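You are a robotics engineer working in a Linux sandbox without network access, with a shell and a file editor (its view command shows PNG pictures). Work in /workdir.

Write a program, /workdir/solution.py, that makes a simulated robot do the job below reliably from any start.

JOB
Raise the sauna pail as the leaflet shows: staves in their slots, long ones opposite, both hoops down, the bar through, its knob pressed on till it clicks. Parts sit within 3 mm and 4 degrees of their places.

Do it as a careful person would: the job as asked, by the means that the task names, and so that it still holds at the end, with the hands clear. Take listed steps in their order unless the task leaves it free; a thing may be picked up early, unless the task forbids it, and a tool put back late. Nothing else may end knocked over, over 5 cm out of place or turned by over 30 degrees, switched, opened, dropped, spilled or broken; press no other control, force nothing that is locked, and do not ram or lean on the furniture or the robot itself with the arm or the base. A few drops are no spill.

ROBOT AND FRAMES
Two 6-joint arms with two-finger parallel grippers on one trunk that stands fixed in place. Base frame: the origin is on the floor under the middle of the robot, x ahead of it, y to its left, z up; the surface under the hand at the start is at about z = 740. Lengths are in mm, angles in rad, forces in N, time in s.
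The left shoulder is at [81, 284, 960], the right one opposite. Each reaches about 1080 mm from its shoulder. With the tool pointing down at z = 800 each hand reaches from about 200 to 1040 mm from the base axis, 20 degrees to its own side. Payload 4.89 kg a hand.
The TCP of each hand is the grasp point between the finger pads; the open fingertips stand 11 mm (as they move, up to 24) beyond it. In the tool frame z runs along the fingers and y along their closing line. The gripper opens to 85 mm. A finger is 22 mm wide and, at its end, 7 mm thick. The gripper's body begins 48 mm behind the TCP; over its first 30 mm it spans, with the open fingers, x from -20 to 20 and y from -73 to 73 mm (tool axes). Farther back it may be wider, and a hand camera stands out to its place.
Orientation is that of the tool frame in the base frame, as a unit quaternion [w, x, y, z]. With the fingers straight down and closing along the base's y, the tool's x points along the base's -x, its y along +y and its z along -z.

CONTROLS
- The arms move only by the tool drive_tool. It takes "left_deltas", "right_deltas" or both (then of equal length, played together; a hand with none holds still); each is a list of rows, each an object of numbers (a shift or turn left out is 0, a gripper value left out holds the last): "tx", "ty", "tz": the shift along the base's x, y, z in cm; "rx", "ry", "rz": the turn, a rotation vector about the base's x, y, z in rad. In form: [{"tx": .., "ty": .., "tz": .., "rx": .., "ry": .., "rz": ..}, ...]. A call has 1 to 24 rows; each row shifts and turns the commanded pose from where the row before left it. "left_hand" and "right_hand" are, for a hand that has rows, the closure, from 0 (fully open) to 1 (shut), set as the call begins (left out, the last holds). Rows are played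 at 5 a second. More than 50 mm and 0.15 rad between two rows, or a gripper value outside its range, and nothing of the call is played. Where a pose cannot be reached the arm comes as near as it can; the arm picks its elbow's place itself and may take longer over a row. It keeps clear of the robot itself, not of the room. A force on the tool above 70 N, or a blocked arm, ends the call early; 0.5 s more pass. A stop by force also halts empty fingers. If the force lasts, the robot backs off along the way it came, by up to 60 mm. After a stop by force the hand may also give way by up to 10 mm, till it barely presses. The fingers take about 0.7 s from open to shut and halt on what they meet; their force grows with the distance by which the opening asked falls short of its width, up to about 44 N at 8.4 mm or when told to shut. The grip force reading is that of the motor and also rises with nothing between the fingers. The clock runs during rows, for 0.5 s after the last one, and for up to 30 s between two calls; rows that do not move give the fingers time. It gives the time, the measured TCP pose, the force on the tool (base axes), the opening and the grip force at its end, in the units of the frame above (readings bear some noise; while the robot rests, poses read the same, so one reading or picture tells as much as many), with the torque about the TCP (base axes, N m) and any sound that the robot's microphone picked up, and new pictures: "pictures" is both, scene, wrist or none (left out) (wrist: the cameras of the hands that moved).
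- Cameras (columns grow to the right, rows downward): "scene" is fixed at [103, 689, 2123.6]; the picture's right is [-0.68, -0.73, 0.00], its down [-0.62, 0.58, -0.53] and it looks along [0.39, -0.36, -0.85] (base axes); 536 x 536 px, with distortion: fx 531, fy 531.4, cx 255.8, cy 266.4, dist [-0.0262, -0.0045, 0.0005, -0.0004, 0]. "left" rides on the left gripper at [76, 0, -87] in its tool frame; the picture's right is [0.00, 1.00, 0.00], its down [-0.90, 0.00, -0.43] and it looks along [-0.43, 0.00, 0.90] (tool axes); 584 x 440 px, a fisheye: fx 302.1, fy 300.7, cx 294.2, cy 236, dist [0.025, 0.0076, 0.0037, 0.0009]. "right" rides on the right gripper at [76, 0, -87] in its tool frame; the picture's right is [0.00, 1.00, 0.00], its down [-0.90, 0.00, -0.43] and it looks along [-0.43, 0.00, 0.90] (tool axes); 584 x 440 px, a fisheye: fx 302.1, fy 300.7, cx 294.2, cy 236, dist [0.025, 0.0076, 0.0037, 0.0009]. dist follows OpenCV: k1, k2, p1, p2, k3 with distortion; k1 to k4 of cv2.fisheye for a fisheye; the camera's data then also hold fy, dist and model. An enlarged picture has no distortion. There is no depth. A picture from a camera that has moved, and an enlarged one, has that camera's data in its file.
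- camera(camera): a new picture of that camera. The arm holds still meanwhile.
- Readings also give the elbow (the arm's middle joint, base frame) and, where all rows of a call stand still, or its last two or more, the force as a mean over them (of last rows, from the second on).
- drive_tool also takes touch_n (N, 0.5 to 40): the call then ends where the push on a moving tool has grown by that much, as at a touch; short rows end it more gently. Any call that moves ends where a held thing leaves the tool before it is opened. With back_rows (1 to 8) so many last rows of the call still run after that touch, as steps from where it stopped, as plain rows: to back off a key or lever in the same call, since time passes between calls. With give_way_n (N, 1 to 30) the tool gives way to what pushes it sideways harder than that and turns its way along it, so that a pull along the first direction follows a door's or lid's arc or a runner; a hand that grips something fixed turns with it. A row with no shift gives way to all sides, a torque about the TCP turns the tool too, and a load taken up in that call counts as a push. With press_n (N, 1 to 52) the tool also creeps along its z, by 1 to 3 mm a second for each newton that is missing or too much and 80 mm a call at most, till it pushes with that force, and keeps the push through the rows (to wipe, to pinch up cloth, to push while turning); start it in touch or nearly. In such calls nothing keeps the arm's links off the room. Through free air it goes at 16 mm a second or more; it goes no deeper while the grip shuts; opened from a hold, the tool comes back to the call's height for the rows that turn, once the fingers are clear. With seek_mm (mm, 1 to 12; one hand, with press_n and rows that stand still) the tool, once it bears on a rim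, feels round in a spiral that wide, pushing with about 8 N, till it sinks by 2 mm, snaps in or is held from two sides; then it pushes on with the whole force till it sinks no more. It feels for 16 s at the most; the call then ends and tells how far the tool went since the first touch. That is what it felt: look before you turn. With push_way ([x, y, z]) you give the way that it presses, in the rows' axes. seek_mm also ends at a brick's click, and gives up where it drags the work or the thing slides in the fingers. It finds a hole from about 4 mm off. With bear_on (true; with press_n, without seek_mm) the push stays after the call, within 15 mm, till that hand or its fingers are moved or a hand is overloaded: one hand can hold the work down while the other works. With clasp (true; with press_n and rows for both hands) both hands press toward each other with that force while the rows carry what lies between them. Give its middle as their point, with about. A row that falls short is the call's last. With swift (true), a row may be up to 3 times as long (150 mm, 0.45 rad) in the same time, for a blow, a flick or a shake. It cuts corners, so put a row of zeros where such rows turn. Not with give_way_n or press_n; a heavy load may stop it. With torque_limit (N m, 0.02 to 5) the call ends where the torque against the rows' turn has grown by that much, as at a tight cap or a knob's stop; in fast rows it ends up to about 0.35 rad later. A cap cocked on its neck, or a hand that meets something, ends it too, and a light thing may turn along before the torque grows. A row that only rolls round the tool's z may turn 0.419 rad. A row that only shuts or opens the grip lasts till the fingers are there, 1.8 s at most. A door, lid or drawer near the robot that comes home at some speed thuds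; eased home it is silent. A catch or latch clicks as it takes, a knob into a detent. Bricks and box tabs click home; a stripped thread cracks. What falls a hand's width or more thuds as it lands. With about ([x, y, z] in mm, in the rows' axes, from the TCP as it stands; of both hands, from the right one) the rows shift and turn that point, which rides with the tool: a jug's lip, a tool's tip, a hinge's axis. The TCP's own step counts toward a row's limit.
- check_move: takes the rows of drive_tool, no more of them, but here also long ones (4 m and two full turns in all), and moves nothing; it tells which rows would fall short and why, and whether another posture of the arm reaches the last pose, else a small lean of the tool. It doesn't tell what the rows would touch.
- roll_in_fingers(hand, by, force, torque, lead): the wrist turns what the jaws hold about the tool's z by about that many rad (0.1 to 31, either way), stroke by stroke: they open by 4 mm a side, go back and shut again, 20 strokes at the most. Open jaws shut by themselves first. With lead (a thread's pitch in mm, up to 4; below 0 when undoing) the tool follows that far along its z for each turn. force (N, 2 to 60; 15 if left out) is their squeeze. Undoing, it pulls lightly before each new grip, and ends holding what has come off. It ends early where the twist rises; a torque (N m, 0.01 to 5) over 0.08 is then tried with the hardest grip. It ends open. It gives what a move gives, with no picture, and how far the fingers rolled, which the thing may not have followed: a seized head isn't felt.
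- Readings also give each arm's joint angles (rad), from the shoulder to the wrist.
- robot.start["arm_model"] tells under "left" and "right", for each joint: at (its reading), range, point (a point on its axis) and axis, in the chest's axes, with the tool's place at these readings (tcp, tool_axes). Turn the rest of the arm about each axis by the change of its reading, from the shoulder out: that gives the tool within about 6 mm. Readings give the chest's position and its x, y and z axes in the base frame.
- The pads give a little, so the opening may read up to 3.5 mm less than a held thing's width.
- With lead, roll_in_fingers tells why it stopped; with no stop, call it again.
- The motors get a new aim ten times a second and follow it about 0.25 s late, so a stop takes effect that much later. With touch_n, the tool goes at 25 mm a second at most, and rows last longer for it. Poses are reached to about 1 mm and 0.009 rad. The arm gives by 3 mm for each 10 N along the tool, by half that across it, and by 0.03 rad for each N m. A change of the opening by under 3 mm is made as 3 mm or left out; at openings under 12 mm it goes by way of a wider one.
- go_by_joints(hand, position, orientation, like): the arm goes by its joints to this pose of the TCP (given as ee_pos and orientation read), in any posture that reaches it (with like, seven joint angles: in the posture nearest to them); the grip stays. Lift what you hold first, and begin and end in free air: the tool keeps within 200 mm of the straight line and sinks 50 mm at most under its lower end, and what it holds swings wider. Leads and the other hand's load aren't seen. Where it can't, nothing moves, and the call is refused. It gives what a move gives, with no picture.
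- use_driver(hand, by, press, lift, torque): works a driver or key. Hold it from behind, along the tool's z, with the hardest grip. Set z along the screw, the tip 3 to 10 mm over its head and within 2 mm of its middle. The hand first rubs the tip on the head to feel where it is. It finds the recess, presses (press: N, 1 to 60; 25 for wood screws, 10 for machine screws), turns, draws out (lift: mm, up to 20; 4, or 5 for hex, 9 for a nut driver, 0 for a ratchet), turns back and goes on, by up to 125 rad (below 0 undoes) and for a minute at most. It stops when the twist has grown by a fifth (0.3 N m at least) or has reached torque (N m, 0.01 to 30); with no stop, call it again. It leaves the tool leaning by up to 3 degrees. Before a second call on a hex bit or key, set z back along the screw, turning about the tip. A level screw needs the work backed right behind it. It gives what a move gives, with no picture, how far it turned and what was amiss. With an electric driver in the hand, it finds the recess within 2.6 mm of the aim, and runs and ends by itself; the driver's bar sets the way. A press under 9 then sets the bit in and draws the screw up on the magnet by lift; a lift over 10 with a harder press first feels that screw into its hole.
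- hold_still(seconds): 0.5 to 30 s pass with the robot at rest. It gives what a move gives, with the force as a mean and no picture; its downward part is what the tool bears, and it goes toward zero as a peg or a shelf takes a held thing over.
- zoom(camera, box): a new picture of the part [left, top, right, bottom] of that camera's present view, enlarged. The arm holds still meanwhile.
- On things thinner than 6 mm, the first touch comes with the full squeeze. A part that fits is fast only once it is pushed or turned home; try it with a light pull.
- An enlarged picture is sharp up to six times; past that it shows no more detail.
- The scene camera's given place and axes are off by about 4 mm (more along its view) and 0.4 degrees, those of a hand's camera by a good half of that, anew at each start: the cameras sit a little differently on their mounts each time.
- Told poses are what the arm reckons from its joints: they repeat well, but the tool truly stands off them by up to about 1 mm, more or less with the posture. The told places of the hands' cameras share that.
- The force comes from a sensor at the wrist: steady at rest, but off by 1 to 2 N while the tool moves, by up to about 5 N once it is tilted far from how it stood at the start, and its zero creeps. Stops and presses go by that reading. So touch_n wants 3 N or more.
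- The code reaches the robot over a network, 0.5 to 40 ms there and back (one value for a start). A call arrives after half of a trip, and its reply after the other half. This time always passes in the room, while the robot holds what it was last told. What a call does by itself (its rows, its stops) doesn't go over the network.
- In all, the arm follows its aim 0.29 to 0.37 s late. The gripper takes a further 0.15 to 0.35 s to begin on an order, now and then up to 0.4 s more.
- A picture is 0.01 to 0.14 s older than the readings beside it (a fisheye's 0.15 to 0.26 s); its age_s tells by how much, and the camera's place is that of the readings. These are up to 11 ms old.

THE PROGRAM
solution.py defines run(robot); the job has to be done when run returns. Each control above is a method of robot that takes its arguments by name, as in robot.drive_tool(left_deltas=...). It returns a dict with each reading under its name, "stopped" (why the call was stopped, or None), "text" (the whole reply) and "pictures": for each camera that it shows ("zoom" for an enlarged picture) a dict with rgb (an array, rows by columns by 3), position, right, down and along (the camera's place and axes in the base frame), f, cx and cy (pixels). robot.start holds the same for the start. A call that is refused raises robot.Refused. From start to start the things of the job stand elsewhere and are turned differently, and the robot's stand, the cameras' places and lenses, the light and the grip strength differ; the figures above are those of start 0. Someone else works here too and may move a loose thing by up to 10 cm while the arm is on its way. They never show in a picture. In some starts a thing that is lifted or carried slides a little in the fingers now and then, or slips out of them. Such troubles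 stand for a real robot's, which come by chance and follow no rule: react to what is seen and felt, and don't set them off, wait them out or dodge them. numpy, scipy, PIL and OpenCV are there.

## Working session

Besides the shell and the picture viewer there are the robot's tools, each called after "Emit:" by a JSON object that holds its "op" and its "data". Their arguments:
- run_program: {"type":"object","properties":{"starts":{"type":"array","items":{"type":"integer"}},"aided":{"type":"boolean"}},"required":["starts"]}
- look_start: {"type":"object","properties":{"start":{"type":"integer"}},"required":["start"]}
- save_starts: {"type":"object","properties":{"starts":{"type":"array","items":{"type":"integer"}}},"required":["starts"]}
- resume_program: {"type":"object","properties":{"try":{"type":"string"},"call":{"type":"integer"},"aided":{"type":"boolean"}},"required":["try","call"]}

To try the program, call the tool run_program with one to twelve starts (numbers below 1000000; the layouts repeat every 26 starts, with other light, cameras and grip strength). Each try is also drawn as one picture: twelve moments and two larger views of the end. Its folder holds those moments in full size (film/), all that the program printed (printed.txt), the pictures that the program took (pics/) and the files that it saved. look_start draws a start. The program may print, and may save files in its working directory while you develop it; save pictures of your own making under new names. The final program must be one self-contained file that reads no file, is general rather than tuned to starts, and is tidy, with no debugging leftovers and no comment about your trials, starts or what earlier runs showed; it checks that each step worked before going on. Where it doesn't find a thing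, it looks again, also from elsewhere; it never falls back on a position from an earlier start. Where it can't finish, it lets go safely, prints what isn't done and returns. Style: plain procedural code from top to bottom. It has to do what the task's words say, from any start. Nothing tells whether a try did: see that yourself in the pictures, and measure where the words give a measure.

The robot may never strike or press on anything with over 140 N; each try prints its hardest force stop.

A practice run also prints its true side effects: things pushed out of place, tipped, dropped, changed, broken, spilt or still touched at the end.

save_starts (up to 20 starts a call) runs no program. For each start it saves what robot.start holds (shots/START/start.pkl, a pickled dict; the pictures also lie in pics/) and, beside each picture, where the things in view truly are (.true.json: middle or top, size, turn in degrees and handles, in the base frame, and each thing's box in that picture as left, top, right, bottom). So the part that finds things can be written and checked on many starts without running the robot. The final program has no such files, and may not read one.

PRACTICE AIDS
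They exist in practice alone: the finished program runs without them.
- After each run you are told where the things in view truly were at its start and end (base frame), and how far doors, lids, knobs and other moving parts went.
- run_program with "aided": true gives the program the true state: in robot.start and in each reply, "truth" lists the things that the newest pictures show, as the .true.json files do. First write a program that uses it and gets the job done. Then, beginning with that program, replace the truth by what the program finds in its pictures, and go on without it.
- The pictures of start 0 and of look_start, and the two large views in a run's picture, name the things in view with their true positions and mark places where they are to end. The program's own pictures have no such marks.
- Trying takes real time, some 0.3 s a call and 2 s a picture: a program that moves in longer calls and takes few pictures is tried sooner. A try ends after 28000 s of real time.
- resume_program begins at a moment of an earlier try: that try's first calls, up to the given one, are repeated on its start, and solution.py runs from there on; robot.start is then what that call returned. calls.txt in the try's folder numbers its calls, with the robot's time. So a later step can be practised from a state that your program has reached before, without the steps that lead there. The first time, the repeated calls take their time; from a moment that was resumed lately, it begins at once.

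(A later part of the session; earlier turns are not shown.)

```bash
cd /workdir; cat dev/p0_head.py dev/p_dev.py dev/p1_kin.py dev/p2_move.py
```

```text
"""Raise the sauna pail: staves into the base, both hoops down, the bar through, the knob on.

Lengths are in mm, angles in rad. Poses are 4 x 4 matrices in the robot's base frame.
"""
import itertools

import cv2
import numpy as np
from scipy.spatial import ConvexHull
from scipy.spatial.transform import Rotation

cv2.setNumThreads(1)

EX, EY, EZ = np.eye(3)
HANDS = ("left", "right")
SIDE = {"left": 1.0, "right": -1.0}
OTHER = {"left": "right", "right": "left"}

# ---------------------------------------------------------------- sizes of the parts
TABLE = 740.0
BASE_HEIGHT, BASE_RADIUS = 24.0, 98.0
SLOTS, SLOT_RADIUS, SLOT_LENGTH, SLOT_WIDTH = 16, 84.0, 20.6, 8.6
PITCH = 2 * np.pi / SLOTS
# A stave's frame lies in its shoulder: x points out of the pail and z up the stave.
TENON, STEP, TOP = 14.0, 73.0, {"short": 109.0, "long": 179.0}
UPPER_RADIUS, HOLE_HEIGHT = 88.0, 154.5
# A hoop's frame lies in the middle of its foot. Sizes are inner radius, outer radius and height.
HOOP_SIZES = {"wide": (91.8, 95.8, 25.0), "narrow": (88.6, 92.5, 15.0)}
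# The bar's frame lies under its head and z points to its tip; the knob's lies in its mouth and z points inward.
BAR_RADIUS, BAR_LENGTH, HEAD_RADIUS, HEAD_LENGTH = 6.0, 188.0, 12.0, 18.0
KNOB_RADIUS, KNOB_LENGTH = 13.0, 20.0

# What the program knows at present, filled in as it goes.
arms = {}
world = {}


# ---------------------------------------------------------------- geometry
def unit(v):
    v = np.asarray(v, float)
    return v / (np.linalg.norm(v, axis=-1, keepdims=True) + 1e-12)


def heading(angle):
    return np.stack([np.cos(angle), np.sin(angle), np.zeros_like(angle)], -1)


def pose_of(p, R=None):
    p = np.asarray(p, float)
    R = np.eye(3) if R is None else R
    T = np.zeros(np.broadcast_shapes(p.shape[:-1], R.shape[:-2]) + (4, 4))
    T[..., :3, :3], T[..., :3, 3], T[..., 3, 3] = R, p, 1
    return T


def axes_from(z, y):
    """The rotation with this z axis whose y axis is nearest to y."""
    z, y = np.broadcast_arrays(unit(z), np.asarray(y, float))
    y = unit(y - z * (y * z).sum(-1, keepdims=True))
    return np.stack([np.cross(y, z), y, z], -1)


def rotation(vector):
    vector = np.asarray(vector, float)
    return Rotation.from_rotvec(vector.reshape(-1, 3)).as_matrix().reshape(vector.shape[:-1] + (3, 3))


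def turn_between(A, B):
    """Rotation vector, in base axes, that takes pose A to pose B."""
    R = B[..., :3, :3] @ np.swapaxes(A[..., :3, :3], -1, -2)
    return Rotation.from_matrix(R.reshape(-1, 3, 3)).as_rotvec().reshape(R.shape[:-2] + (3,))


def turned(vector, about=(0, 0, 0)):
    R = rotation(vector)
    return pose_of(np.asarray(about, float) - R @ np.asarray(about, float), R)


def shift(x=0.0, y=0.0, z=0.0):
    return pose_of(np.stack(np.broadcast_arrays(x, y, z), -1))


def invert(T):
    R = np.swapaxes(T[..., :3, :3], -1, -2)
    return pose_of(-(R @ T[..., :3, 3:])[..., 0], R)


def apply(T, points):
    points = np.asarray(points, float)
    if points.ndim == 1:
        return T[..., :3, :3] @ points + T[..., :3, 3]
    return points @ np.swapaxes(T[..., :3, :3], -1, -2) + T[..., None, :3, 3]


def length(v):
    return np.linalg.norm(v, axis=-1)


def grid(*values):
    """All combinations of the values, one flat array for each argument."""
    return [a.ravel() for a in np.meshgrid(*[np.asarray(v, float) for v in values], indexing="ij")]


import pickle, time, os
np.set_printoptions(precision=2, suppress=True, linewidth=220)
LOG = open("log.txt", "w"); T0 = time.time(); NV = [0]
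def trace(*a):
    print("[%6.1f|%4.0f|%4.0f]" % (world.get("clock", 0), time.time() - T0, time.process_time()), *a, file=LOG, flush=True)
def trace_reply(reply, paths, ends, options):
    world["calls"] = world.get("calls", 0) + 1
    extra = [l for l in reply["text"].split("\n") if not l.startswith(("left_", "right_", "chest", "clock", "stops so far")) and "allow a turn" not in l]
    if extra and not (len(extra) == 1 and "changed by as much" in extra[0]): trace("   TEXT", [e[:260] for e in extra], {k: v for k, v in options.items()})
def trace_view(view):
    NV[0] += 1; view["n"] = NV[0]; world["calls"] = world.get("calls", 0) + 1
    v = dict(view); v["rgb"] = cv2.imencode(".png", view["rgb"])[1]; v["arms at"] = cv2.imencode(".png", view["arms at"])[1]; v["held"] = {h: arms[h]["held"] for h in HANDS}
    v["arms"] = {h: {k: arms[h][k] for k in ("pose", "width", "q")} for h in HANDS}
    pickle.dump(v, open("views_%03d.pkl" % NV[0], "wb"))
def snapshot():
    pickle.dump((world, {h: {k: v for k, v in arms[h].items()} for h in HANDS}, NV[0]), open("state_%04d.pkl" % world["calls"], "wb"))
# ---------------------------------------------------------------- the arms
UPPER_ARM, FOREARM, WRIST_LINK, TOOL_LENGTH, WRIST_OFFSET = 425.0, 392.0, 100.0, 242.05, 134.0
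JOINT_LOW = np.array([-1.6, -0.7, 0.16, -1.08, 0.3, -2.98])
JOINT_HIGH = np.array([1.6, 1.9, 2.75, 4.68, 2.25, 2.98])
OPEN = 85.0
CAMERA = pose_of([76, 0, -87], axes_from([-0.4302, 0, 0.9027], [-0.9027, 0, -0.4302]))


def forward(hand, q):
    """Tool poses, and the joints' places from the shoulder to the wrist, for joint angles q."""
    s, q = SIDE[hand], np.atleast_2d(q)
    out, across = heading(-s * q[:, 0]), heading(np.pi / 2 - s * q[:, 0])

    def lean(angle):
        return np.sin(angle)[:, None] * out + np.cos(angle)[:, None] * EZ

    pitch = q[:, 1] + q[:, 2] - q[:, 3]
    link, down, inward = lean(pitch + np.pi / 2), -lean(pitch), -s * across
    root = arms[hand]["root"]
    elbow = root + UPPER_ARM * lean(q[:, 1])
    wrist1 = elbow + FOREARM * lean(q[:, 1] + q[:, 2])
    wrist2 = wrist1 + WRIST_OFFSET * inward
    wrist3 = wrist2 + WRIST_LINK * link
    cos5, sin5 = np.cos(q[:, 4:5]), np.sin(q[:, 4:5])
    z = sin5 * down + cos5 * inward
    x = -link * np.cos(q[:, 5:]) - (s * sin5 * across + cos5 * down) * np.sin(q[:, 5:])
    joints = [root + 138 * inward, elbow + 138 * inward, elbow + 7 * inward, wrist1 + 7 * inward, wrist2, wrist3]
    return pose_of(wrist3 + TOOL_LENGTH * z, np.stack([x, np.cross(z, x), z], -1)), joints


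def inverse(hand, T):
    """Joint angles, elbow up, for tool poses T; NaN where they are out of reach."""
    s, T = SIDE[hand], np.reshape(T, (-1, 4, 4))
    x, z = T[:, :3, 0], T[:, :3, 2]
    wrist = T[:, :3, 3] - TOOL_LENGTH * z - arms[hand]["root"]
    with np.errstate(invalid="ignore", divide="ignore"):
        swing = np.arctan2(wrist[:, 1], wrist[:, 0]) + s * np.arcsin(WRIST_OFFSET / length(wrist[:, :2]))
        out, across = heading(swing), heading(swing + np.pi / 2)
        cos5 = -s * (z * across).sum(1, keepdims=True)
        sin5 = np.sqrt(1 - cos5 ** 2)
        down = (z + s * cos5 * across) / sin5
        pitch = np.arctan2(-(down * out).sum(1), -down[:, 2])
        link = np.cos(pitch)[:, None] * out - np.sin(pitch)[:, None] * EZ
        roll = np.arctan2(-(x * (s * sin5 * across + cos5 * down)).sum(1), -(x * link).sum(1))
        wrist = wrist - WRIST_LINK * link
        far, high = (wrist * out).sum(1), wrist[:, 2]
        bend = np.arccos((far ** 2 + high ** 2 - UPPER_ARM ** 2 - FOREARM ** 2) / (2 * UPPER_ARM * FOREARM))
        lift = np.arctan2(far, high) - np.arctan2(FOREARM * np.sin(bend), UPPER_ARM + FOREARM * np.cos(bend))
        nod = (lift + bend - pitch + 1.33) % (2 * np.pi) - 1.33
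        return np.stack([-s * swing, lift, bend, nod, np.arccos(cos5[:, 0]), roll], -1)


def within_limits(q):
    return ((q > JOINT_LOW) & (q < JOINT_HIGH)).all(-1)


def reaches(hand, *poses):
    """Whether the hand can pass through all these poses without unwinding a joint."""
    q = [inverse(hand, T) for T in poses]
    return np.all([within_limits(a) & (np.abs(a - q[0]).max(1) < 1.2) for a in q], 0)


def joint_cost(q, start):
    """Grows with the way from start to q, and near the ends of the joints' ranges."""
    room = np.minimum(q - JOINT_LOW, JOINT_HIGH - q)
    return length((q - start) * [1.5, 1.5, 1.2, 1, 1, 0.8]) + 4 * np.clip(0.25 - room, 0, None).sum(-1)


# ---------------------------------------------------------------- keeping clear
def fingertip(width):
    """How far the fingertips stand beyond the TCP at this opening."""
    return min(24.0, np.sqrt(57.15 ** 2 - (width / 2 - 5.2) ** 2) - 32.8)


def hand_balls(width):
    """The gripper as balls (x, y, z, radius) in the tool frame, the pads first."""
    tip, y = fingertip(width), width / 2
    parts = [grid(np.linspace(-7.5, 7.5, 5), [y + 3.5], tip - np.array([3.5, 8, 13, 19, 26, 33]), [3.5]),
             grid([-2.5, 2.5], [y + 7.5], tip - np.array([12, 19, 26, 33]), [4.8]),
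             grid([-7, 0, 7], [y + 7, y + 19], [tip - 45], [7.5])]
    elbow = np.array([61 + width / 8, -75])
    for t in np.linspace(0.25, 1, 4):
        outer = (1 - t) * np.array([y + 19, tip - 45]) + t * (elbow - [6, 0])
        inner = (1 - t) * np.array([y + 7, tip - 45]) + t * np.array([13, -72])
        parts += [grid([-7, 7], outer[:1], outer[1:], [8.5]), grid([-12, 0, 12], inner[:1], inner[1:], [7.5])]
    parts += [grid([-8, 0, 8], [7, 20], [-60], [12]), grid([0], [12, 36], [-78], [20]),
              grid([-42], [8], [-90, -114], [18])]
    half = np.concatenate([np.stack(part, -1) for part in parts])
    middle = [[0, 0, z, 41] for z in (-118, -148, -178, -208)] + [[0, 0, -240, 46], [0, 0, -268, 46]]
    middle += [[82, 0, -100, 24], [52, 0, -112, 14]]
    balls = np.concatenate([half, half * [1, -1, 1, 1], middle])
    return balls[np.argsort(balls[:, 3] > 3.5, kind="stable")]


def carried_balls(T, balls):
    placed = apply(T, balls[:, :3])
    return np.concatenate([placed, np.broadcast_to(balls[:, 3:], placed.shape[:-1] + (1,))], -1)


def link_balls(joints):
    """The arm up to its wrist as balls: upper arm, forearm and the wrist's housings."""
    links = [(0, 1, np.linspace(0, 1, 8), 66), (1, 2, [0.5, 1.1], 66), (2, 3, np.linspace(0.15, 0.9, 8), 48),
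             (3, 4, [-0.2, 0.1, 0.45, 0.75], 48), (4, 5, [-0.25, 0.1, 0.55], 48)]
    centres = [joints[a] + t * (joints[b] - joints[a]) for a, b, steps, _ in links for t in steps]
    radii = np.array([radius for _, _, steps, radius in links for _ in steps], float)
    centres = np.stack(centres, 1)
    return np.concatenate([centres, np.broadcast_to(radii[:, None], centres.shape[:-1] + (1,))], -1)


def tool_balls(hand):
    """Gripper and load in the tool frame, without the finest balls."""
    balls = hand_balls(arms[hand]["width"])
    tips = grid([0], np.array([-1, 1]) * (arms[hand]["width"] / 2 + 4), [-4, 12], [13])
    return np.concatenate([balls[balls[:, 3] > 8], np.stack(tips, -1), arms[hand]["load"]])


def arm_balls(hand, q):
    T, joints = forward(hand, q)
    return np.concatenate([link_balls(joints), carried_balls(T, tool_balls(hand))], 1)


def ball_gap(a, b):
    """Least gap between two sets of balls, for each of their leading indices."""
    a, b = a.astype(np.float32), b.astype(np.float32)
    square = ((a[..., :3] ** 2).sum(-1)[..., :, None] + (b[..., :3] ** 2).sum(-1)[..., None, :]
              - 2 * a[..., :3] @ np.swapaxes(b[..., :3], -1, -2))
    return (np.sqrt(np.maximum(square, 0)) - a[..., :, None, 3] - b[..., None, :, 3]).min((-1, -2))


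def box(T, low, high):
    """An obstacle between two corners in the frame T: its middle pose and half sizes."""
    low, high = np.array(low, float), np.array(high, float)
    return T @ pose_of((low + high) / 2), (high - low) / 2


def box_gaps(balls, boxes, far=30.0):
    """Gap of each ball to the nearest box, up to far."""
    flat = balls.reshape(-1, 4)
    gaps = np.full(len(flat), far)
    low, high = (flat[:, :3] - flat[:, 3:]).T.copy(), (flat[:, :3] + flat[:, 3:]).T.copy()
    lowest, highest = low.min(1, initial=np.inf), high.max(1, initial=-np.inf)
    for T, half in boxes:
        extent = np.abs(T[:3, :3]) @ half + far
        start, end = T[:3, 3] - extent, T[:3, 3] + extent
        if (lowest < end).all() and (highest > start).all():
            near = np.flatnonzero((low < end[:, None]).all(0) & (high > start[:, None]).all(0))
            d = np.abs((flat[near, :3] - T[:3, 3]) @ T[:3, :3]) - half
            gap = length(np.maximum(d, 0)) + np.minimum(d.max(1, initial=-np.inf), 0) - flat[near, 3]
            gaps[near] = np.minimum(gaps[near], gap)
    return gaps.reshape(balls.shape[:-1])


def hand_gap(T, width, boxes, far=6.0):
    """Least gap of the gripper at the tool poses T to the boxes, up to far."""
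    return box_gaps(carried_balls(T, hand_balls(width)), boxes, far).min(-1)


def room_gap(hand, q, boxes):
    """Least gap of the arm in postures q to the table, the boxes and itself."""
    balls = arm_balls(hand, q)
    gaps = np.minimum(box_gaps(balls, boxes), balls[..., 2] - balls[..., 3] - TABLE).min(1)
    return np.minimum(gaps, ball_gap(balls[:, :17], balls[:, 25:]) - 10)


def arm_gap(hand, q, other_q=None):
    """Least gap between the two arms; the other stands still unless its postures are given."""
    other = OTHER[hand]
    return ball_gap(arm_balls(hand, q), arm_balls(other, posture(other) if other_q is None else other_q))


def posture(hand):
    """Joint angles at the pose that the hand was last told."""
    q = inverse(hand, arms[hand]["aim"])[0]
    return q if np.abs(q - arms[hand]["q"]).max() < 0.3 else arms[hand]["q"]


# ---------------------------------------------------------------- moving
def read(reply):
    for hand in HANDS:
        w, x, y, z = reply[hand + "_orientation"]
        arms[hand].update(pose=pose_of(reply[hand + "_ee_pos"], Rotation.from_quat([x, y, z, w]).as_matrix()),
                          q=np.delete(reply[hand + "_joint angles"], 2), width=reply[hand + "_width"],
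                          force=np.array(reply[hand + "_ft_force"]), moment=np.array(reply[hand + "_moment"]))
    world["clock"] = reply["clock"]  #DEV
    return reply


def drive(robot, paths, widths=None, still=0, **options):
    """Plays a list of tool poses for each hand, then rows at rest. Returns the last reply."""
    count = max(len(path) for path in paths.values()) + still
    rows, ends = {}, {}
    for hand, path in paths.items():
        poses = np.array([arms[hand]["aim"]] + list(path))
        steps = np.zeros((count, 6))
        if len(path):
            steps[:len(path)] = np.hstack([np.diff(poses[:, :3, 3], axis=0) / 10, turn_between(poses[:-1], poses[1:])])
        rows[hand] = [dict(zip(("tx", "ty", "tz", "rx", "ry", "rz"), map(float, step))) for step in steps]
        ends[hand] = poses[-1]
    for hand, width in (widths or {}).items():
        options[hand + "_hand"] = float(np.clip(1 - width / OPEN, 0, 1))
    for first in range(0, count, 24):
        reply = read(robot.drive_tool(**{hand + "_deltas": rows[hand][first:first + 24] for hand in paths}, **options))
        trace_reply(reply, paths, ends, options)  #DEV
        if reply["stopped"]:
            break
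    for hand in paths:
        arm = arms[hand]
        give = 5 + 0.6 * length(arm["force"])
        astray = length((arm["pose"] - ends[hand])[:3, 3]) > give or length(turn_between(arm["pose"], ends[hand])) > 0.1
        arm["aim"] = arm["pose"] if reply["stopped"] or astray or "press_n" in options else ends[hand]
    return reply


def straight(start, end, step=30.0):
    way, turn = (end - start)[:3, 3], turn_between(start, end)
    count = int(np.ceil(max(length(way) / step, length(turn) / min(0.14, step / 100), 1)))
    t = np.arange(1, count + 1)[:, None] / count
    return pose_of(start[:3, 3] + t * way, rotation(t * turn) @ start[:3, :3])


def go(robot, hand, *poses, step=30.0, width=None, **options):
    """Moves the tool along straight lines through the poses."""
    corners = [arms[hand]["aim"]] + list(poses)
    path = np.concatenate([straight(a, b, step) for a, b in zip(corners, corners[1:])])
    return drive(robot, {hand: path}, None if width is None else {hand: width}, **options)


def set_width(robot, hand, width):
    drive(robot, {hand: []}, {hand: width}, still=1)
    return arms[hand]["width"]


def along_route(route, t):
    """Postures at the fractions t of a route through the postures given."""
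    route = np.array(route)
    way = np.append(0, np.cumsum(length(np.diff(route, axis=0) * [2.5, 2.5, 1.5, 1, 1, 1]) + 1e-6))
    return np.stack([np.interp(t * way[-1], way, joint) for joint in route.T], -1), way[-1]


def rest_pose(hand):
    return pose_of([540, 480 * SIDE[hand] + 0.4 * world["base"][1, 3], 1040], axes_from(-EZ, EY))


def find_route(hand, goal, boxes, mind_other=True):
    """Postures that lead clear of everything from where the hand is to the posture goal."""
    start = posture(hand)

    def gaps(q):
        gap = room_gap(hand, q, boxes)
        return np.minimum(gap, arm_gap(hand, q) - 25) if mind_other else gap

    def raised(q):
        T = forward(hand, q)[0][0]
        ways = [T @ shift(z=-50), shift(z=60) @ T, shift(-40, 0, 140) @ T, shift(-90, 80 * SIDE[hand], 100) @ T]
        return [[]] + [[a] for a in inverse(hand, np.array(ways)) if within_limits(a) and np.abs(a - q).max() < 1]

    middle = (start + goal) / 2
    rest = np.append(inverse(hand, rest_pose(hand))[0, :5], middle[5])
    middles = [[], [middle + [0, -0.2, 0, -0.2, 0, 0]], [middle + [0, -0.45, 0.1, -0.35, 0, 0]], [rest]]
    routes = [[start] + a + b + c + [goal] for a in raised(start) for b in middles for c in raised(goal)]
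    at_ends = gaps(np.array([start, goal]))
    routes.sort(key=lambda route: along_route(route, 0.0)[1])
    for (most, rise), route in itertools.product(((15, 40), (10, 4)), routes):
        way = along_route(route, 0.0)[1]
        t = np.linspace(0, 1, int(way / 0.07) + 3)
        wanted = np.minimum(most, np.minimum(at_ends[0] + rise * way * t, at_ends[1] + rise * way * (1 - t)) - 1)
        q = along_route(route, t)[0]
        if all((gaps(q[k::4]) >= wanted[k::4]).all() for k in (2, 0, 1, 3) if len(q) > k):
            return route
    return None


def route_rows(routes):
    """The routes as postures, one for each row, easing in and out."""
    for count in itertools.count(1):
        t = np.linspace(0, 1, count + 1)
        t = 0.5 * t + 0.25 * (1 - np.cos(np.pi * t))
        postures = {hand: along_route(route, t)[0] for hand, route in routes.items()}
        pace = 0.0
        for hand, q in postures.items():
            T = forward(hand, q)[0]
            step, turn = (65, 0.22) if len(arms[hand]["load"]) else (100, 0.33)
            pace = max(pace, length(np.diff(T[:, :3, 3], axis=0)).max() / step, np.abs(np.diff(q, axis=0)).max() / turn,
                       length(turn_between(T[:-1], T[1:])).max() / turn)
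        if pace < 1:
            return postures


def follow(robot, routes, goals, widths, still):
    paths = {hand: list(forward(hand, q[1:-1])[0]) + [goals[hand]] if len(q) > 2 else [goals[hand]]
             for hand, q in route_rows(routes).items()}
    widths = {hand: width for hand, width in widths.items() if hand in paths}
    reply = drive(robot, paths, widths, still=still, swift=True)
    return not reply["stopped"] and all(length((arms[hand]["pose"] - goals[hand])[:3, 3]) < 6 for hand in paths)


def travel(robot, goals, widths=None, still=1, boxes=None):
    """Takes one hand or both through free air to tool poses. Tells whether they got there."""
    widths, boxes = widths or {}, obstacles() if boxes is None else boxes
    ends = {hand: inverse(hand, T)[0] for hand, T in goals.items()}
    if len(goals) == 2:
        routes = {hand: find_route(hand, ends[hand], boxes, mind_other=False) for hand in HANDS}
        if all(routes.values()):
            q = route_rows(routes)
            gaps = arm_gap("left", q["left"], q["right"])
            if gaps.min() > min(45, gaps[0] - 2, gaps[-1] - 2):
                return follow(robot, routes, goals, widths, still)
        for hand in HANDS:
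            route = find_route(hand, ends[hand], boxes)
            if route and arm_gap(hand, ends[hand])[0] > 25:
                rest = {OTHER[hand]: goals[OTHER[hand]]}
                return follow(robot, {hand: route}, goals, widths, 0) and travel(robot, rest, widths, still, boxes)
    for hand in goals:
        other = OTHER[hand]
        route = find_route(hand, ends[hand], boxes) if arm_gap(hand, ends[hand])[0] > 15 else None
        if route is None:
            aside = find_route(other, inverse(other, rest_pose(other))[0], boxes)
            if aside:
                follow(robot, {other: aside}, {other: rest_pose(other)}, {}, 0)
            route = find_route(hand, ends[hand], boxes)
        if route is None or not follow(robot, {hand: route}, goals, widths, still):
            trace("travel failed", hand, route is None, goals[hand][:3, 3], ends[hand], world["calls"]); world["goals"] = goals; snapshot()  #DEV
            return False
    return True
```

```bash
cd /workdir; cat dev/p3_cam.py dev/p4_fit.py dev/p6_things.py
```

```text
# ---------------------------------------------------------------- cameras
def make_view(picture, camera):
    """A picture with its camera's pose as told; the mount's error is added by camera_pose."""
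    axes = np.stack([picture["right"], picture["down"], picture["along"]], -1)
    return {"rgb": np.asarray(picture["rgb"]), "camera": camera,
            "told": pose_of(picture["position"], Rotation.from_matrix(axes).as_matrix()),
            "focal": np.array([picture["f"], picture.get("fy", picture["f"])]),
            "centre": np.array([picture["cx"], picture["cy"]]),
            "model": picture.get("model"), "dist": picture.get("dist")}


def camera_pose(view):
    return view["told"] @ world["mount"].get(view["camera"], np.eye(4))


def to_pixels(view, d):
    """Pixels of points given in the camera's own axes."""
    if view["model"] == "fisheye":
        r = np.hypot(d[..., 0], d[..., 1]) + 1e-9
        t = np.arctan2(r, d[..., 2])
        bent = t * np.polyval(np.append(view["dist"][::-1], 1), t * t)
        xy = d[..., :2] * (bent / r)[..., None]
    else:
        xy = d[..., :2] / np.maximum(d[..., 2:], 1e-3)
        if view["model"]:
            r2 = np.minimum((xy * xy).sum(-1, keepdims=True), 2)
            xy = xy * (1 + view["dist"][0] * r2 + view["dist"][1] * r2 * r2)
    return xy * view["focal"] + view["centre"]


def project(view, points):
    T = camera_pose(view)
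    return to_pixels(view, (points - T[:3, 3]) @ T[:3, :3])


def in_picture(view, uv, margin=2):
    height, width = view["rgb"].shape[:2]
    return ((uv[..., 0] > margin) & (uv[..., 0] < width - 1 - margin)
            & (uv[..., 1] > margin) & (uv[..., 1] < height - 1 - margin))


def sample(image, uv, border=cv2.BORDER_REPLICATE):
    """The image's values at the pixels uv, of any shape."""
    flat = np.clip(uv, -9, 9999).reshape(-1, 2).astype(np.float32)
    padded = np.zeros((len(flat) // 1024 + 1, 1024, 2), np.float32)
    padded.reshape(-1, 2)[:len(flat)] = flat
    values = cv2.remap(image, padded, None, cv2.INTER_LINEAR, borderMode=border)
    return values.reshape((-1,) + image.shape[2:])[:len(flat)].reshape(uv.shape[:-1] + image.shape[2:])


def level_grid(low, high, z, step):
    """Points of a level plane; rows run along x and columns along y."""
    x, y = np.meshgrid(np.arange(low[0], high[0], step), np.arange(low[1], high[1], step), indexing="ij")
    return np.stack([x, y, np.full_like(x, z, dtype=float)], -1)


def arm_depths(view):
    """For each pixel of the view, how far off the robot's own arms cover it, in steps of 4 mm up to 255."""
    depths = np.full(view["rgb"].shape[:2], 255, np.uint8)
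    balls = [carried_balls(arms[hand]["pose"], hand_balls(arms[hand]["width"])) for hand in HANDS]
    balls += [link_balls(forward(hand, arms[hand]["q"])[1])[0] for hand in HANDS if hand != view["camera"]]
    balls = carried_balls(invert(camera_pose(view)), np.concatenate(balls))
    balls = balls[balls[:, 2] > np.maximum(balls[:, 3] + 12, 0.25 * length(balls[:, :3]))]
    for ball in balls[np.argsort(-length(balls[:, :3]))]:
        rim = ball[:3] + (ball[3] + 1) * heading(np.arange(12) * np.pi / 6) @ axes_from(ball[:3], EY).T
        corners = np.clip(to_pixels(view, rim), -4000, 4000).astype(np.int32)
        cv2.fillConvexPoly(depths, corners, int(min(255, length(ball[:3]) / 4)))
    return depths


def in_sight(view, points, uv, margin=2):
    """Which points, seen at the pixels uv, lie in the picture with no arm in front of them."""
    far = np.minimum(length(points - camera_pose(view)[:3, 3]) / 4 + 1.5, 254)
    return in_picture(view, uv, margin) & (sample(view["arms at"], uv) > far)


def take_view(robot, hand, points=None):
    """A picture of the hand's camera, enlarged to the points if there are any."""
    if points is None:
        view = make_view(robot.camera(camera=hand)["pictures"][hand], hand)
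    else:
        lens = arms[hand]["lens"]
        uv = to_pixels(lens, apply(invert(arms[hand]["pose"] @ CAMERA), points))
        size = np.array(lens["rgb"].shape[1::-1])
        low = np.clip(uv.min(0) - 3, 0, size - 40)
        high = np.clip(uv.max(0) + 3, low + 39, size)
        view = make_view(robot.zoom(camera=hand, box=[int(v) for v in (*low, *high)])["pictures"]["zoom"], hand)
    view["arms at"] = arm_depths(view)
    trace_view(view)  #DEV
    return view


def around(centre, radius):
    """Points on a level circle, to enlarge a picture to."""
    return centre + radius * heading(np.linspace(0, 2 * np.pi, 8, endpoint=False))


def look_pose(hand, target, eye, start=None, other_q=None):
    """A tool pose that has the camera near eye and the target in view, clear of the fingers."""
    start = posture(hand) if start is None else start
    nearer = unit((arms[hand]["root"] - eye) * [1, 1, 0])
    spin, above, back = grid(np.arange(16) * np.pi / 8, [0.2, 0.34, 0.48], [0, 35, 70, 110, 160, 220, 300])
    eyes = eye + back[:, None] * nearer
    sight = apply(pose_of(0 * EX, CAMERA[:3, :3]), np.stack([0 * above, -np.sin(above), np.cos(above)], -1))
    R = axes_from(target - eyes, EX) @ rotation(spin[:, None] * EZ) @ np.swapaxes(axes_from(sight, EY), 1, 2)
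    T = pose_of(eyes - R @ CAMERA[:3, 3], R)
    q = inverse(hand, T)
    cost = np.where(within_limits(q), joint_cost(q, start) + back / 30 + 2 * np.abs(above - 0.34), np.inf)
    boxes = obstacles()
    for k in np.argsort(cost)[:80]:
        if (np.isfinite(cost[k]) and room_gap(hand, q[k], boxes)[0] > 15
                and (other_q is None or arm_gap(hand, q[k], other_q).min() > 55)):
            return T[k]
    return None


# ---------------------------------------------------------------- fitting edges to pictures
def edge_hits(view, points, tangents, reach, sign=0):
    """Looks across model edges, up to reach pixels, for the picture's edges.

    Gives the pixels found, the edges' normals and a weight for each. A sign from 0 to 1 tells how
    strongly edges are favoured that get redder towards their normal.
    """
    uv = project(view, points)
    along = unit(project(view, points + 0.5 * tangents) - uv)
    normal = np.stack([-along[:, 1], along[:, 0]], -1)
    spacing = max(1.0, reach / 14)
    offsets = spacing * np.arange(-int(reach / spacing) - 2, int(reach / spacing) + 3)
    spots = (uv[:, None, None] + offsets[None, :, None, None] * normal[:, None, None]
             + np.array([-3, -1, 1, 3])[None, None, :, None] * along[:, None, None])
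    colours = sample(view["rgb"], spots).astype(np.float32).mean(2)
    change = (colours[:, 2:] - colours[:, :-2]) / (colours[:, 2:] + colours[:, :-2] + 60).mean(2, keepdims=True)
    sign = np.reshape(sign, (-1, 1))
    strength = length(change) * (1 - 0.85 * np.abs(sign) * (sign * change[..., 0] < 0))
    middle, offsets = strength[:, 1:-1], offsets[2:-2]
    peak = (middle >= strength[:, :-2]) & (middle >= strength[:, 2:]) & (middle > 0.02)
    merit = peak * np.sqrt(np.clip(middle, 0, 0.25)) * np.exp(-0.5 * (offsets / (0.7 * reach)) ** 2)
    best, rows = merit.argmax(1), np.arange(len(uv))
    before, top, after = (strength[rows, best + k] for k in range(3))
    found = uv + normal * (offsets[best] + spacing * np.clip(
        0.5 * (after - before) / np.maximum(2 * top - before - after, 1e-6), -0.5, 0.5))[:, None]
    usable = (merit[rows, best] > 0) & in_sight(view, points, found, 4)
    return found, normal, usable * np.clip(top / 0.1, 0, 1)


def solve(misses, weights, start, spread, tolerance, rounds=3):
    """Robust least squares; spread tells how far each value is expected to lie from zero."""
    x, size = start.copy(), np.minimum(spread, 1.0) * 1e-3
    for k in range(rounds):
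        miss = misses(x)
        if k == 0:
            slopes = np.stack([(misses(x + step) - miss) / step.sum() for step in np.diag(size)], -1)
        w = weights / (1 + (miss / tolerance) ** 2) ** 2
        x += np.linalg.solve(slopes.T @ (w[:, None] * slopes) + np.diag(spread ** -2.0),
                             -slopes.T @ (w * miss) - x / spread ** 2)
    return x


def nudge(x):
    """The pose change of three shifts and a rotation vector."""
    return pose_of(x[:3], rotation(x[3:6]))


def scale_of(view, point):
    """Pixels for each mm at a point."""
    d = apply(invert(camera_pose(view)), point)
    return view["focal"][0] / max(length(d) if view["model"] == "fisheye" else d[2], 20)


def outline(corners, spacing, closed=True):
    """Points and tangents along the sides of a polygon."""
    corners = np.array(corners, float)
    points, tangents = [], []
    for a, b in zip(corners if closed else corners[:-1], np.roll(corners, -1, 0)):
        count = max(1, int(round(length(b - a) / spacing)))
        points.append(a + (np.arange(count)[:, None] + 0.5) / count * (b - a))
        tangents.append(np.tile(unit(b - a), (count, 1)))
    return np.concatenate(points), np.concatenate(tangents)


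def slot_frame(k):
    """Slot k in the base's frame: x points outward."""
    return turned(EZ * k * PITCH) @ shift(x=SLOT_RADIUS)


def slot_edges(frames):
    a, b = SLOT_WIDTH / 2, SLOT_LENGTH / 2
    points, tangents = outline([(a, b, 0), (-a, b, 0), (-a, -b, 0), (a, -b, 0)], 4.5)
    return (np.concatenate([apply(T, points) for T in frames]),
            np.concatenate([tangents @ T[:3, :3].T for T in frames]))


# ---------------------------------------------------------------- the base and the cameras' mounts
def spot_base(view):
    """How clearly the view shows a ring of slots, and the ring's pose."""
    step = 2.0
    points = level_grid((400, -450), (1100, 450), TABLE + BASE_HEIGHT, step)
    red = sample(view["rgb"], project(view, points), cv2.BORDER_CONSTANT)[..., 0].astype(np.float32)
    wood = cv2.morphologyEx(red, cv2.MORPH_CLOSE, np.ones((9, 9)))
    dark = np.clip((wood - red) / (wood + 40), 0, 0.5)
    x, y = np.meshgrid(*2 * [np.arange(-46, 47) * step], indexing="ij")
    ring = np.exp(-0.5 * ((np.hypot(x, y) - SLOT_RADIUS) / 3.5) ** 2)
    wave = ring * np.exp(1j * SLOTS * np.arctan2(y, x)) / ring.sum()
    answer = cv2.filter2D(dark, -1, wave.real) + 1j * cv2.filter2D(dark, -1, wave.imag)
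    best = np.unravel_index(np.abs(answer).argmax(), answer.shape)
    return np.abs(answer[best]), pose_of(points[best], rotation(EZ * np.angle(answer[best]) / SLOTS))


def fit_mount(hand, views):
    """Fits the camera's mounting error and the base's pose to views of the slots."""
    points, tangents = slot_edges([slot_frame(k) for k in range(SLOTS)])
    spots = [spot_base(view)[1] for view in views]
    start = spots[int(np.argsort([length((T - world["base"])[:3, 3]) for T in spots])[len(spots) // 2])]
    hits = []
    for view, T in zip(views, spots):
        for reach in (2.5, 1.2, 0.6):
            scale = scale_of(view, T[:3, 3])
            found, normal, weight = edge_hits(view, apply(T, points), tangents @ T[:3, :3].T, reach * scale + 1, 1)

            def misses(x):
                return ((project(view, apply(T @ nudge(x), points)) - found) * normal).sum(1) / scale

            T = T @ nudge(solve(misses, 9 * weight, np.zeros(6), np.array([5, 5, 5, 0.02, 0.02, 0.02]), reach / 2))
        weight = weight * (np.abs(misses(np.zeros(6))) < 0.4)
        trace("slots", hand, round(weight.mean(), 2), T[:3, 3], np.abs(misses(np.zeros(6)))[weight > 0].mean())  #DEV
        if weight.mean() > 0.25 and length((T - start)[:3, 3]) < 15:
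            hits.append((view, found, normal, weight, scale))
    if len(hits) < 3:
        return None

    def misses(x):
        placed = apply(start @ nudge(x[6:]), points)
        return np.concatenate([((to_pixels(view, apply(invert(view["told"] @ nudge(x)), placed)) - found)
                                * normal).sum(1) / scale for view, found, normal, _, scale in hits])

    x, spread = np.zeros(12), np.array([2.5, 2.5, 2.5, 0.005, 0.005, 0.005, 9, 9, 0.7, 0.002, 0.002, 0.03])
    for tolerance in (20, 5, 2):
        x = solve(misses, 0.25 * np.concatenate([hit[3] for hit in hits]), x, spread, tolerance)
    world["mount"][hand] = nudge(x)
    w = np.concatenate([hit[3] for hit in hits]); trace("mount", hand, x[:3], x[3:6] * 1000, (start @ nudge(x[6:]))[:3, 3], x[9:] * 1000, "rms", np.sqrt((misses(x) ** 2 * w).sum() / w.sum()))  #DEV
    return start @ nudge(x[6:])


# ---------------------------------------------------------------- finding the other things
def round_corners(profile):
    return np.concatenate([radius * heading(np.arange(16) * np.pi / 8) + z * EZ for radius, z in profile])


def rims(circles, count):
    """A model of circular edges, each given by radius, height and the ways its wall and its flat face look."""
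    out = heading(np.arange(count) * 2 * np.pi / count)
    points = np.concatenate([radius * out + z * EZ for radius, z, _, _ in circles])
    normals = np.concatenate([np.stack([wall * out, 0 * out + flat * EZ], 1) for _, _, wall, flat in circles])
    return {"planes": [], "corners": points, "points": points, "normals": normals, "shares": np.ones(len(points)),
            "tangents": np.tile(np.cross(EZ, out), (len(circles), 1))}


def hoop_model(inner, outer, height):
    return rims([(inner, 0, -1, -1), (inner, height, -1, 1), (outer, 0, 1, -1), (outer, height, 1, 1)], 72)


def bar_model(radius=BAR_RADIUS, reach=BAR_LENGTH, head=HEAD_RADIUS, back=HEAD_LENGTH):
    return solid([round_corners([(radius, 0), (radius, reach - 2), (radius - 2, reach)]),
                  round_corners([(head - 3, 0), (head, -3), (head, 3 - back), (head - 3, -back)])], 5.0)


def knob_model(radius=KNOB_RADIUS, height=KNOB_LENGTH):
    return solid([round_corners([(radius, 0), (radius, height - 3), (radius - 3, height)])], 3.0)


MODELS = {"bar": bar_model(), "knob": knob_model(), **{name: hoop_model(*size) for name, size in HOOP_SIZES.items()}}
PARTS = {**STAVES, **MODELS}
MAP_STEP = 2.0


def middle_of(kind):
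    corners = PARTS[kind]["corners"]
    return (corners.min(0) + corners.max(0)) / 2


def surroundings(kind, T, margin):
    """Points all round a part at pose T, to enlarge a picture to."""
    corners = PARTS[kind]["corners"]
    return (apply(T, corners)[:, None] + margin * np.vstack([np.eye(3), -np.eye(3)])).reshape(-1, 3)


def dark_wood(rgb):
    red = rgb[..., 0].astype(np.float32)
    return np.clip((red - 1.15 * rgb[..., 1] - 2) / 12, 0, 1) * np.clip((185 - red) / 30, 0, 1) * (rgb[..., 1] < 0.6 * red + 6)


def light_wood(rgb):
    return np.clip((warmth(rgb) - 0.2) / 0.1, 0, 1) * np.clip((rgb[..., 0] - np.float32(150)) / 25, 0, 1)


def bench_top(rgb):
    return np.clip((rgb[..., 1] - np.float32(1.02) * np.maximum(rgb[..., 0], rgb[..., 2] * np.float32(0.95))) / 3, 0, 1)


def paper(rgb):
    return ((warmth(rgb) < 0.22) & (rgb.min(-1) > 135)).astype(np.float32)


def holes(rgb):
    red = rgb[..., 0].astype(np.float32)
    wood = cv2.morphologyEx(red, cv2.MORPH_CLOSE, np.ones((21, 21)))
    return np.clip(2.5 * (wood - red) / (wood + 20) - 0.7, 0, 1)


def mosaic(views, feature, points):
    """The mean of a feature over the views that show each of the points."""
    total, count = np.zeros((2,) + points.shape[:-1], np.float32)
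    for view in views:
        uv = project(view, points)
        seen = in_sight(view, points, uv)
        total += seen * sample(feature(view["rgb"]).astype(np.float32), uv)
        count += seen
    return total / np.maximum(count, 1)


def matches(values, points, wanted, unwanted, angles, most):
    """The best places, as score and pose, for a pattern: values high at the wanted spots, low at the unwanted."""
    half = int(length(np.vstack([wanted, unwanted])).max() / MAP_STEP) + 2
    best, turn = np.full(values.shape, -1, np.float32), np.zeros(values.shape)
    for angle in angles:
        kernel = np.zeros((2 * half + 1,) * 2, np.float32)
        for spots, weight in ((wanted, 1), (unwanted, -1)):
            spots = np.asarray(spots)[:, :2] @ rotation(angle * EZ)[:2, :2].T
            np.add.at(kernel, cells(spots / MAP_STEP + half, len(kernel)), weight / len(spots))
        scores = cv2.filter2D(values, -1, cv2.GaussianBlur(kernel, (0, 0), 0.6), borderType=cv2.BORDER_CONSTANT)
        turn, best = np.where(scores > best, angle, turn), np.maximum(scores, best)
    found = []
    for _ in range(most):
        spot = np.unravel_index(best.argmax(), best.shape)
        found.append((float(best[spot]), pose_of(points[spot], rotation(turn[spot] * EZ))))
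        best[length(points - points[spot]) < max(30, half * MAP_STEP)] = -1
    return found


def level_spots(xs, ys):
    return np.stack(grid(xs, ys, [0]), -1)


def circle(*radii):
    return np.concatenate([radius * heading(np.arange(96) * np.pi / 48) for radius in radii])


def area(centre, half, z):
    return level_grid(centre[:2] - half, centre[:2] + half, z, MAP_STEP)


def find_fixed(views):
    """Enters the bench's outline and what stands fast on it: base, cleats, racks and the leaflet's easel."""
    base, half = world["base"], np.array([460, 760])
    centre = base[:3, 3] + 90 * EX
    points = area(centre, half, TABLE)
    green = cv2.morphologyEx((mosaic(views, bench_top, points) > 0.5).astype(np.uint8), cv2.MORPH_OPEN, np.ones((9, 9)))
    labels, sizes = cv2.connectedComponentsWithStats(green)[1:3]
    world["bench"] = cv2.convexHull(points[(green > 0) & (sizes[labels, 4] > 3000)][:, :2].astype(np.float32))

    fixed = [box(base @ turned(k * np.pi / 12 * EZ), (-BASE_RADIUS, -13, -40), (BASE_RADIUS, 13, 0)) for k in range(12)]
    cleat = level_spots([102, 106, 110], np.arange(-18, 19, 4)) - 12 * EZ
    frames = [base @ turned(k * PITCH * EZ) for k in range(SLOTS)]
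    wood = mosaic(views, light_wood, apply(np.array(frames), cleat)).mean(1)
    fixed += [box(T, (90, -23, -40), (115, 23, -12)) for T in frames[wood.reshape(4, -1).sum(0).argmax()::4]]

    points = area(centre, half, TABLE + 22)
    slots = np.concatenate([level_spots([-1, 1], [-7, 0, 7]) + spot for spot in level_spots([-30, 30], [-99, -33, 33, 99])])
    beside = np.concatenate([slots + way for way in (10 * EX, -10 * EX, 22 * EY, -22 * EY)])
    racks = matches(mosaic(views, holes, points), points, slots, beside, np.arange(90) * np.pi / 90, 2)
    world["racks"] = [box(T, (-51, -131, -40), (51, 131, 0)) for score, T in racks if score > 0.25]

    points = area(centre, half, TABLE)
    along = np.arange(-200, 201, 10)
    score, T = matches(mosaic(views, paper, points), points, level_spots([3, 7, 14, 25], along),
                       np.vstack([level_spots([-3, -8], along), level_spots([3, 7, 14], [-228, -222, 222, 228])]),
                       np.radians(np.arange(-40, 41, 1.0)), 1)[0]
    easel = [box(T @ turned(np.pi / 6 * EY), (0, -216, -20), (100, 216, 302)),
             box(T, (110, -216, 0), (300, 216, 180))] if score > 0.3 else []
    world["fixed"] = fixed + world["racks"] + easel
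    trace("fixed", [(round(s, 2), R[:3, 3] - base[:3, 3]) for s, R in racks], "easel", round(score, 2), T[:3, 3] - base[:3, 3], T[1, 0])  #DEV


def thing_guesses(name, views, centre, half):
    """Poses in which a hoop, the bar or the knob may lie in this area."""
    if name in HOOP_SIZES:
        inner, outer, height = HOOP_SIZES[name]
        points = area(centre, half, TABLE + 0.7 * height)
        found = matches(mosaic(views, dark_wood, points), points, circle((inner + outer) / 2), circle(inner - 11, outer + 11), [0], 2)
        return [shift(z=-0.7 * height) @ T for score, T in found if score > 0.15]
    if name == "bar":
        points, along = area(centre, half, TABLE + 18), np.arange(-80, 101, 4)
        wanted = np.vstack([level_spots(along, [-3, 3]), level_spots([-97, -94, -91], np.arange(-9, 10, 2))])
        unwanted = np.vstack([level_spots(along, [-13, 13]), level_spots([-110, 109], np.arange(-9, 10, 1.5))])
        found = matches(mosaic(views, dark_wood, points), points, wanted, unwanted, np.arange(120) * np.pi / 60, 2)
        return [T @ pose_of([-85, 0, z], axes_from(EX, EY)) for score, T in found for z in (3, -8) if score > 0.25]
    points = area(centre, half, TABLE + 14)
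    found = matches(mosaic(views, dark_wood, points), points, circle(4, 8, 10), circle(21, 25), [0], 5)
    if "bar" in world["things"]:
        found = [(score, T) for score, T in found if depth_in(MODELS["bar"], world["things"]["bar"], T[:3, 3]) < -12]
    attitudes = [np.eye(3), np.diag([1.0, -1, -1])] + [axes_from(way, EZ) for way in heading(np.arange(12) * np.pi / 6)]
    return [pose_of(T[:3, 3] * [1, 1, 0] + (TABLE + (KNOB_LENGTH / 2 if R[2, 2] else KNOB_RADIUS)) * EZ, R)
            @ shift(z=-KNOB_LENGTH / 2) for score, T in found for R in attitudes if score > max(0.3, found[0][0] - 0.15)]


def find_thing(name, views, centre, half):
    """Grade and pose of a hoop, the bar or the knob as the views show it in this area."""
    model, fits = MODELS[name], [(None, 0.0)]
    covers = [(STAVES[stave["kind"]], stave["pose"]) for stave in world["staves"]]
    spread = (6, 6, 6, 0.02, 0.02, 0.001) if name in HOOP_SIZES else (6, 6, 6, 0.15, 0.15, 0.001)
    for T in thing_guesses(name, views, centre, half):
        near = [cover for cover in covers if length((cover[1] - T)[:3, 3]) < (150 if name == "knob" else 300)]
        fits.append(fit_model(model, T, showing(views, apply(T, model["corners"])), (5, 3, 1.8, 1.2), 0, spread, near))
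    T, grade = max(fits, key=lambda fit: fit[1] - (0 if fit[0] is None else 0.01 * abs(apply(fit[0], model["corners"])[:, 2].min() - TABLE) * (name != "bar")))
    trace("thing", name, round(grade, 2), None if T is None else (T[:3, 3], T[:3, 2]), np.sort([f[1] for f in fits])[::-1][:4])  #DEV
    return grade, T
```

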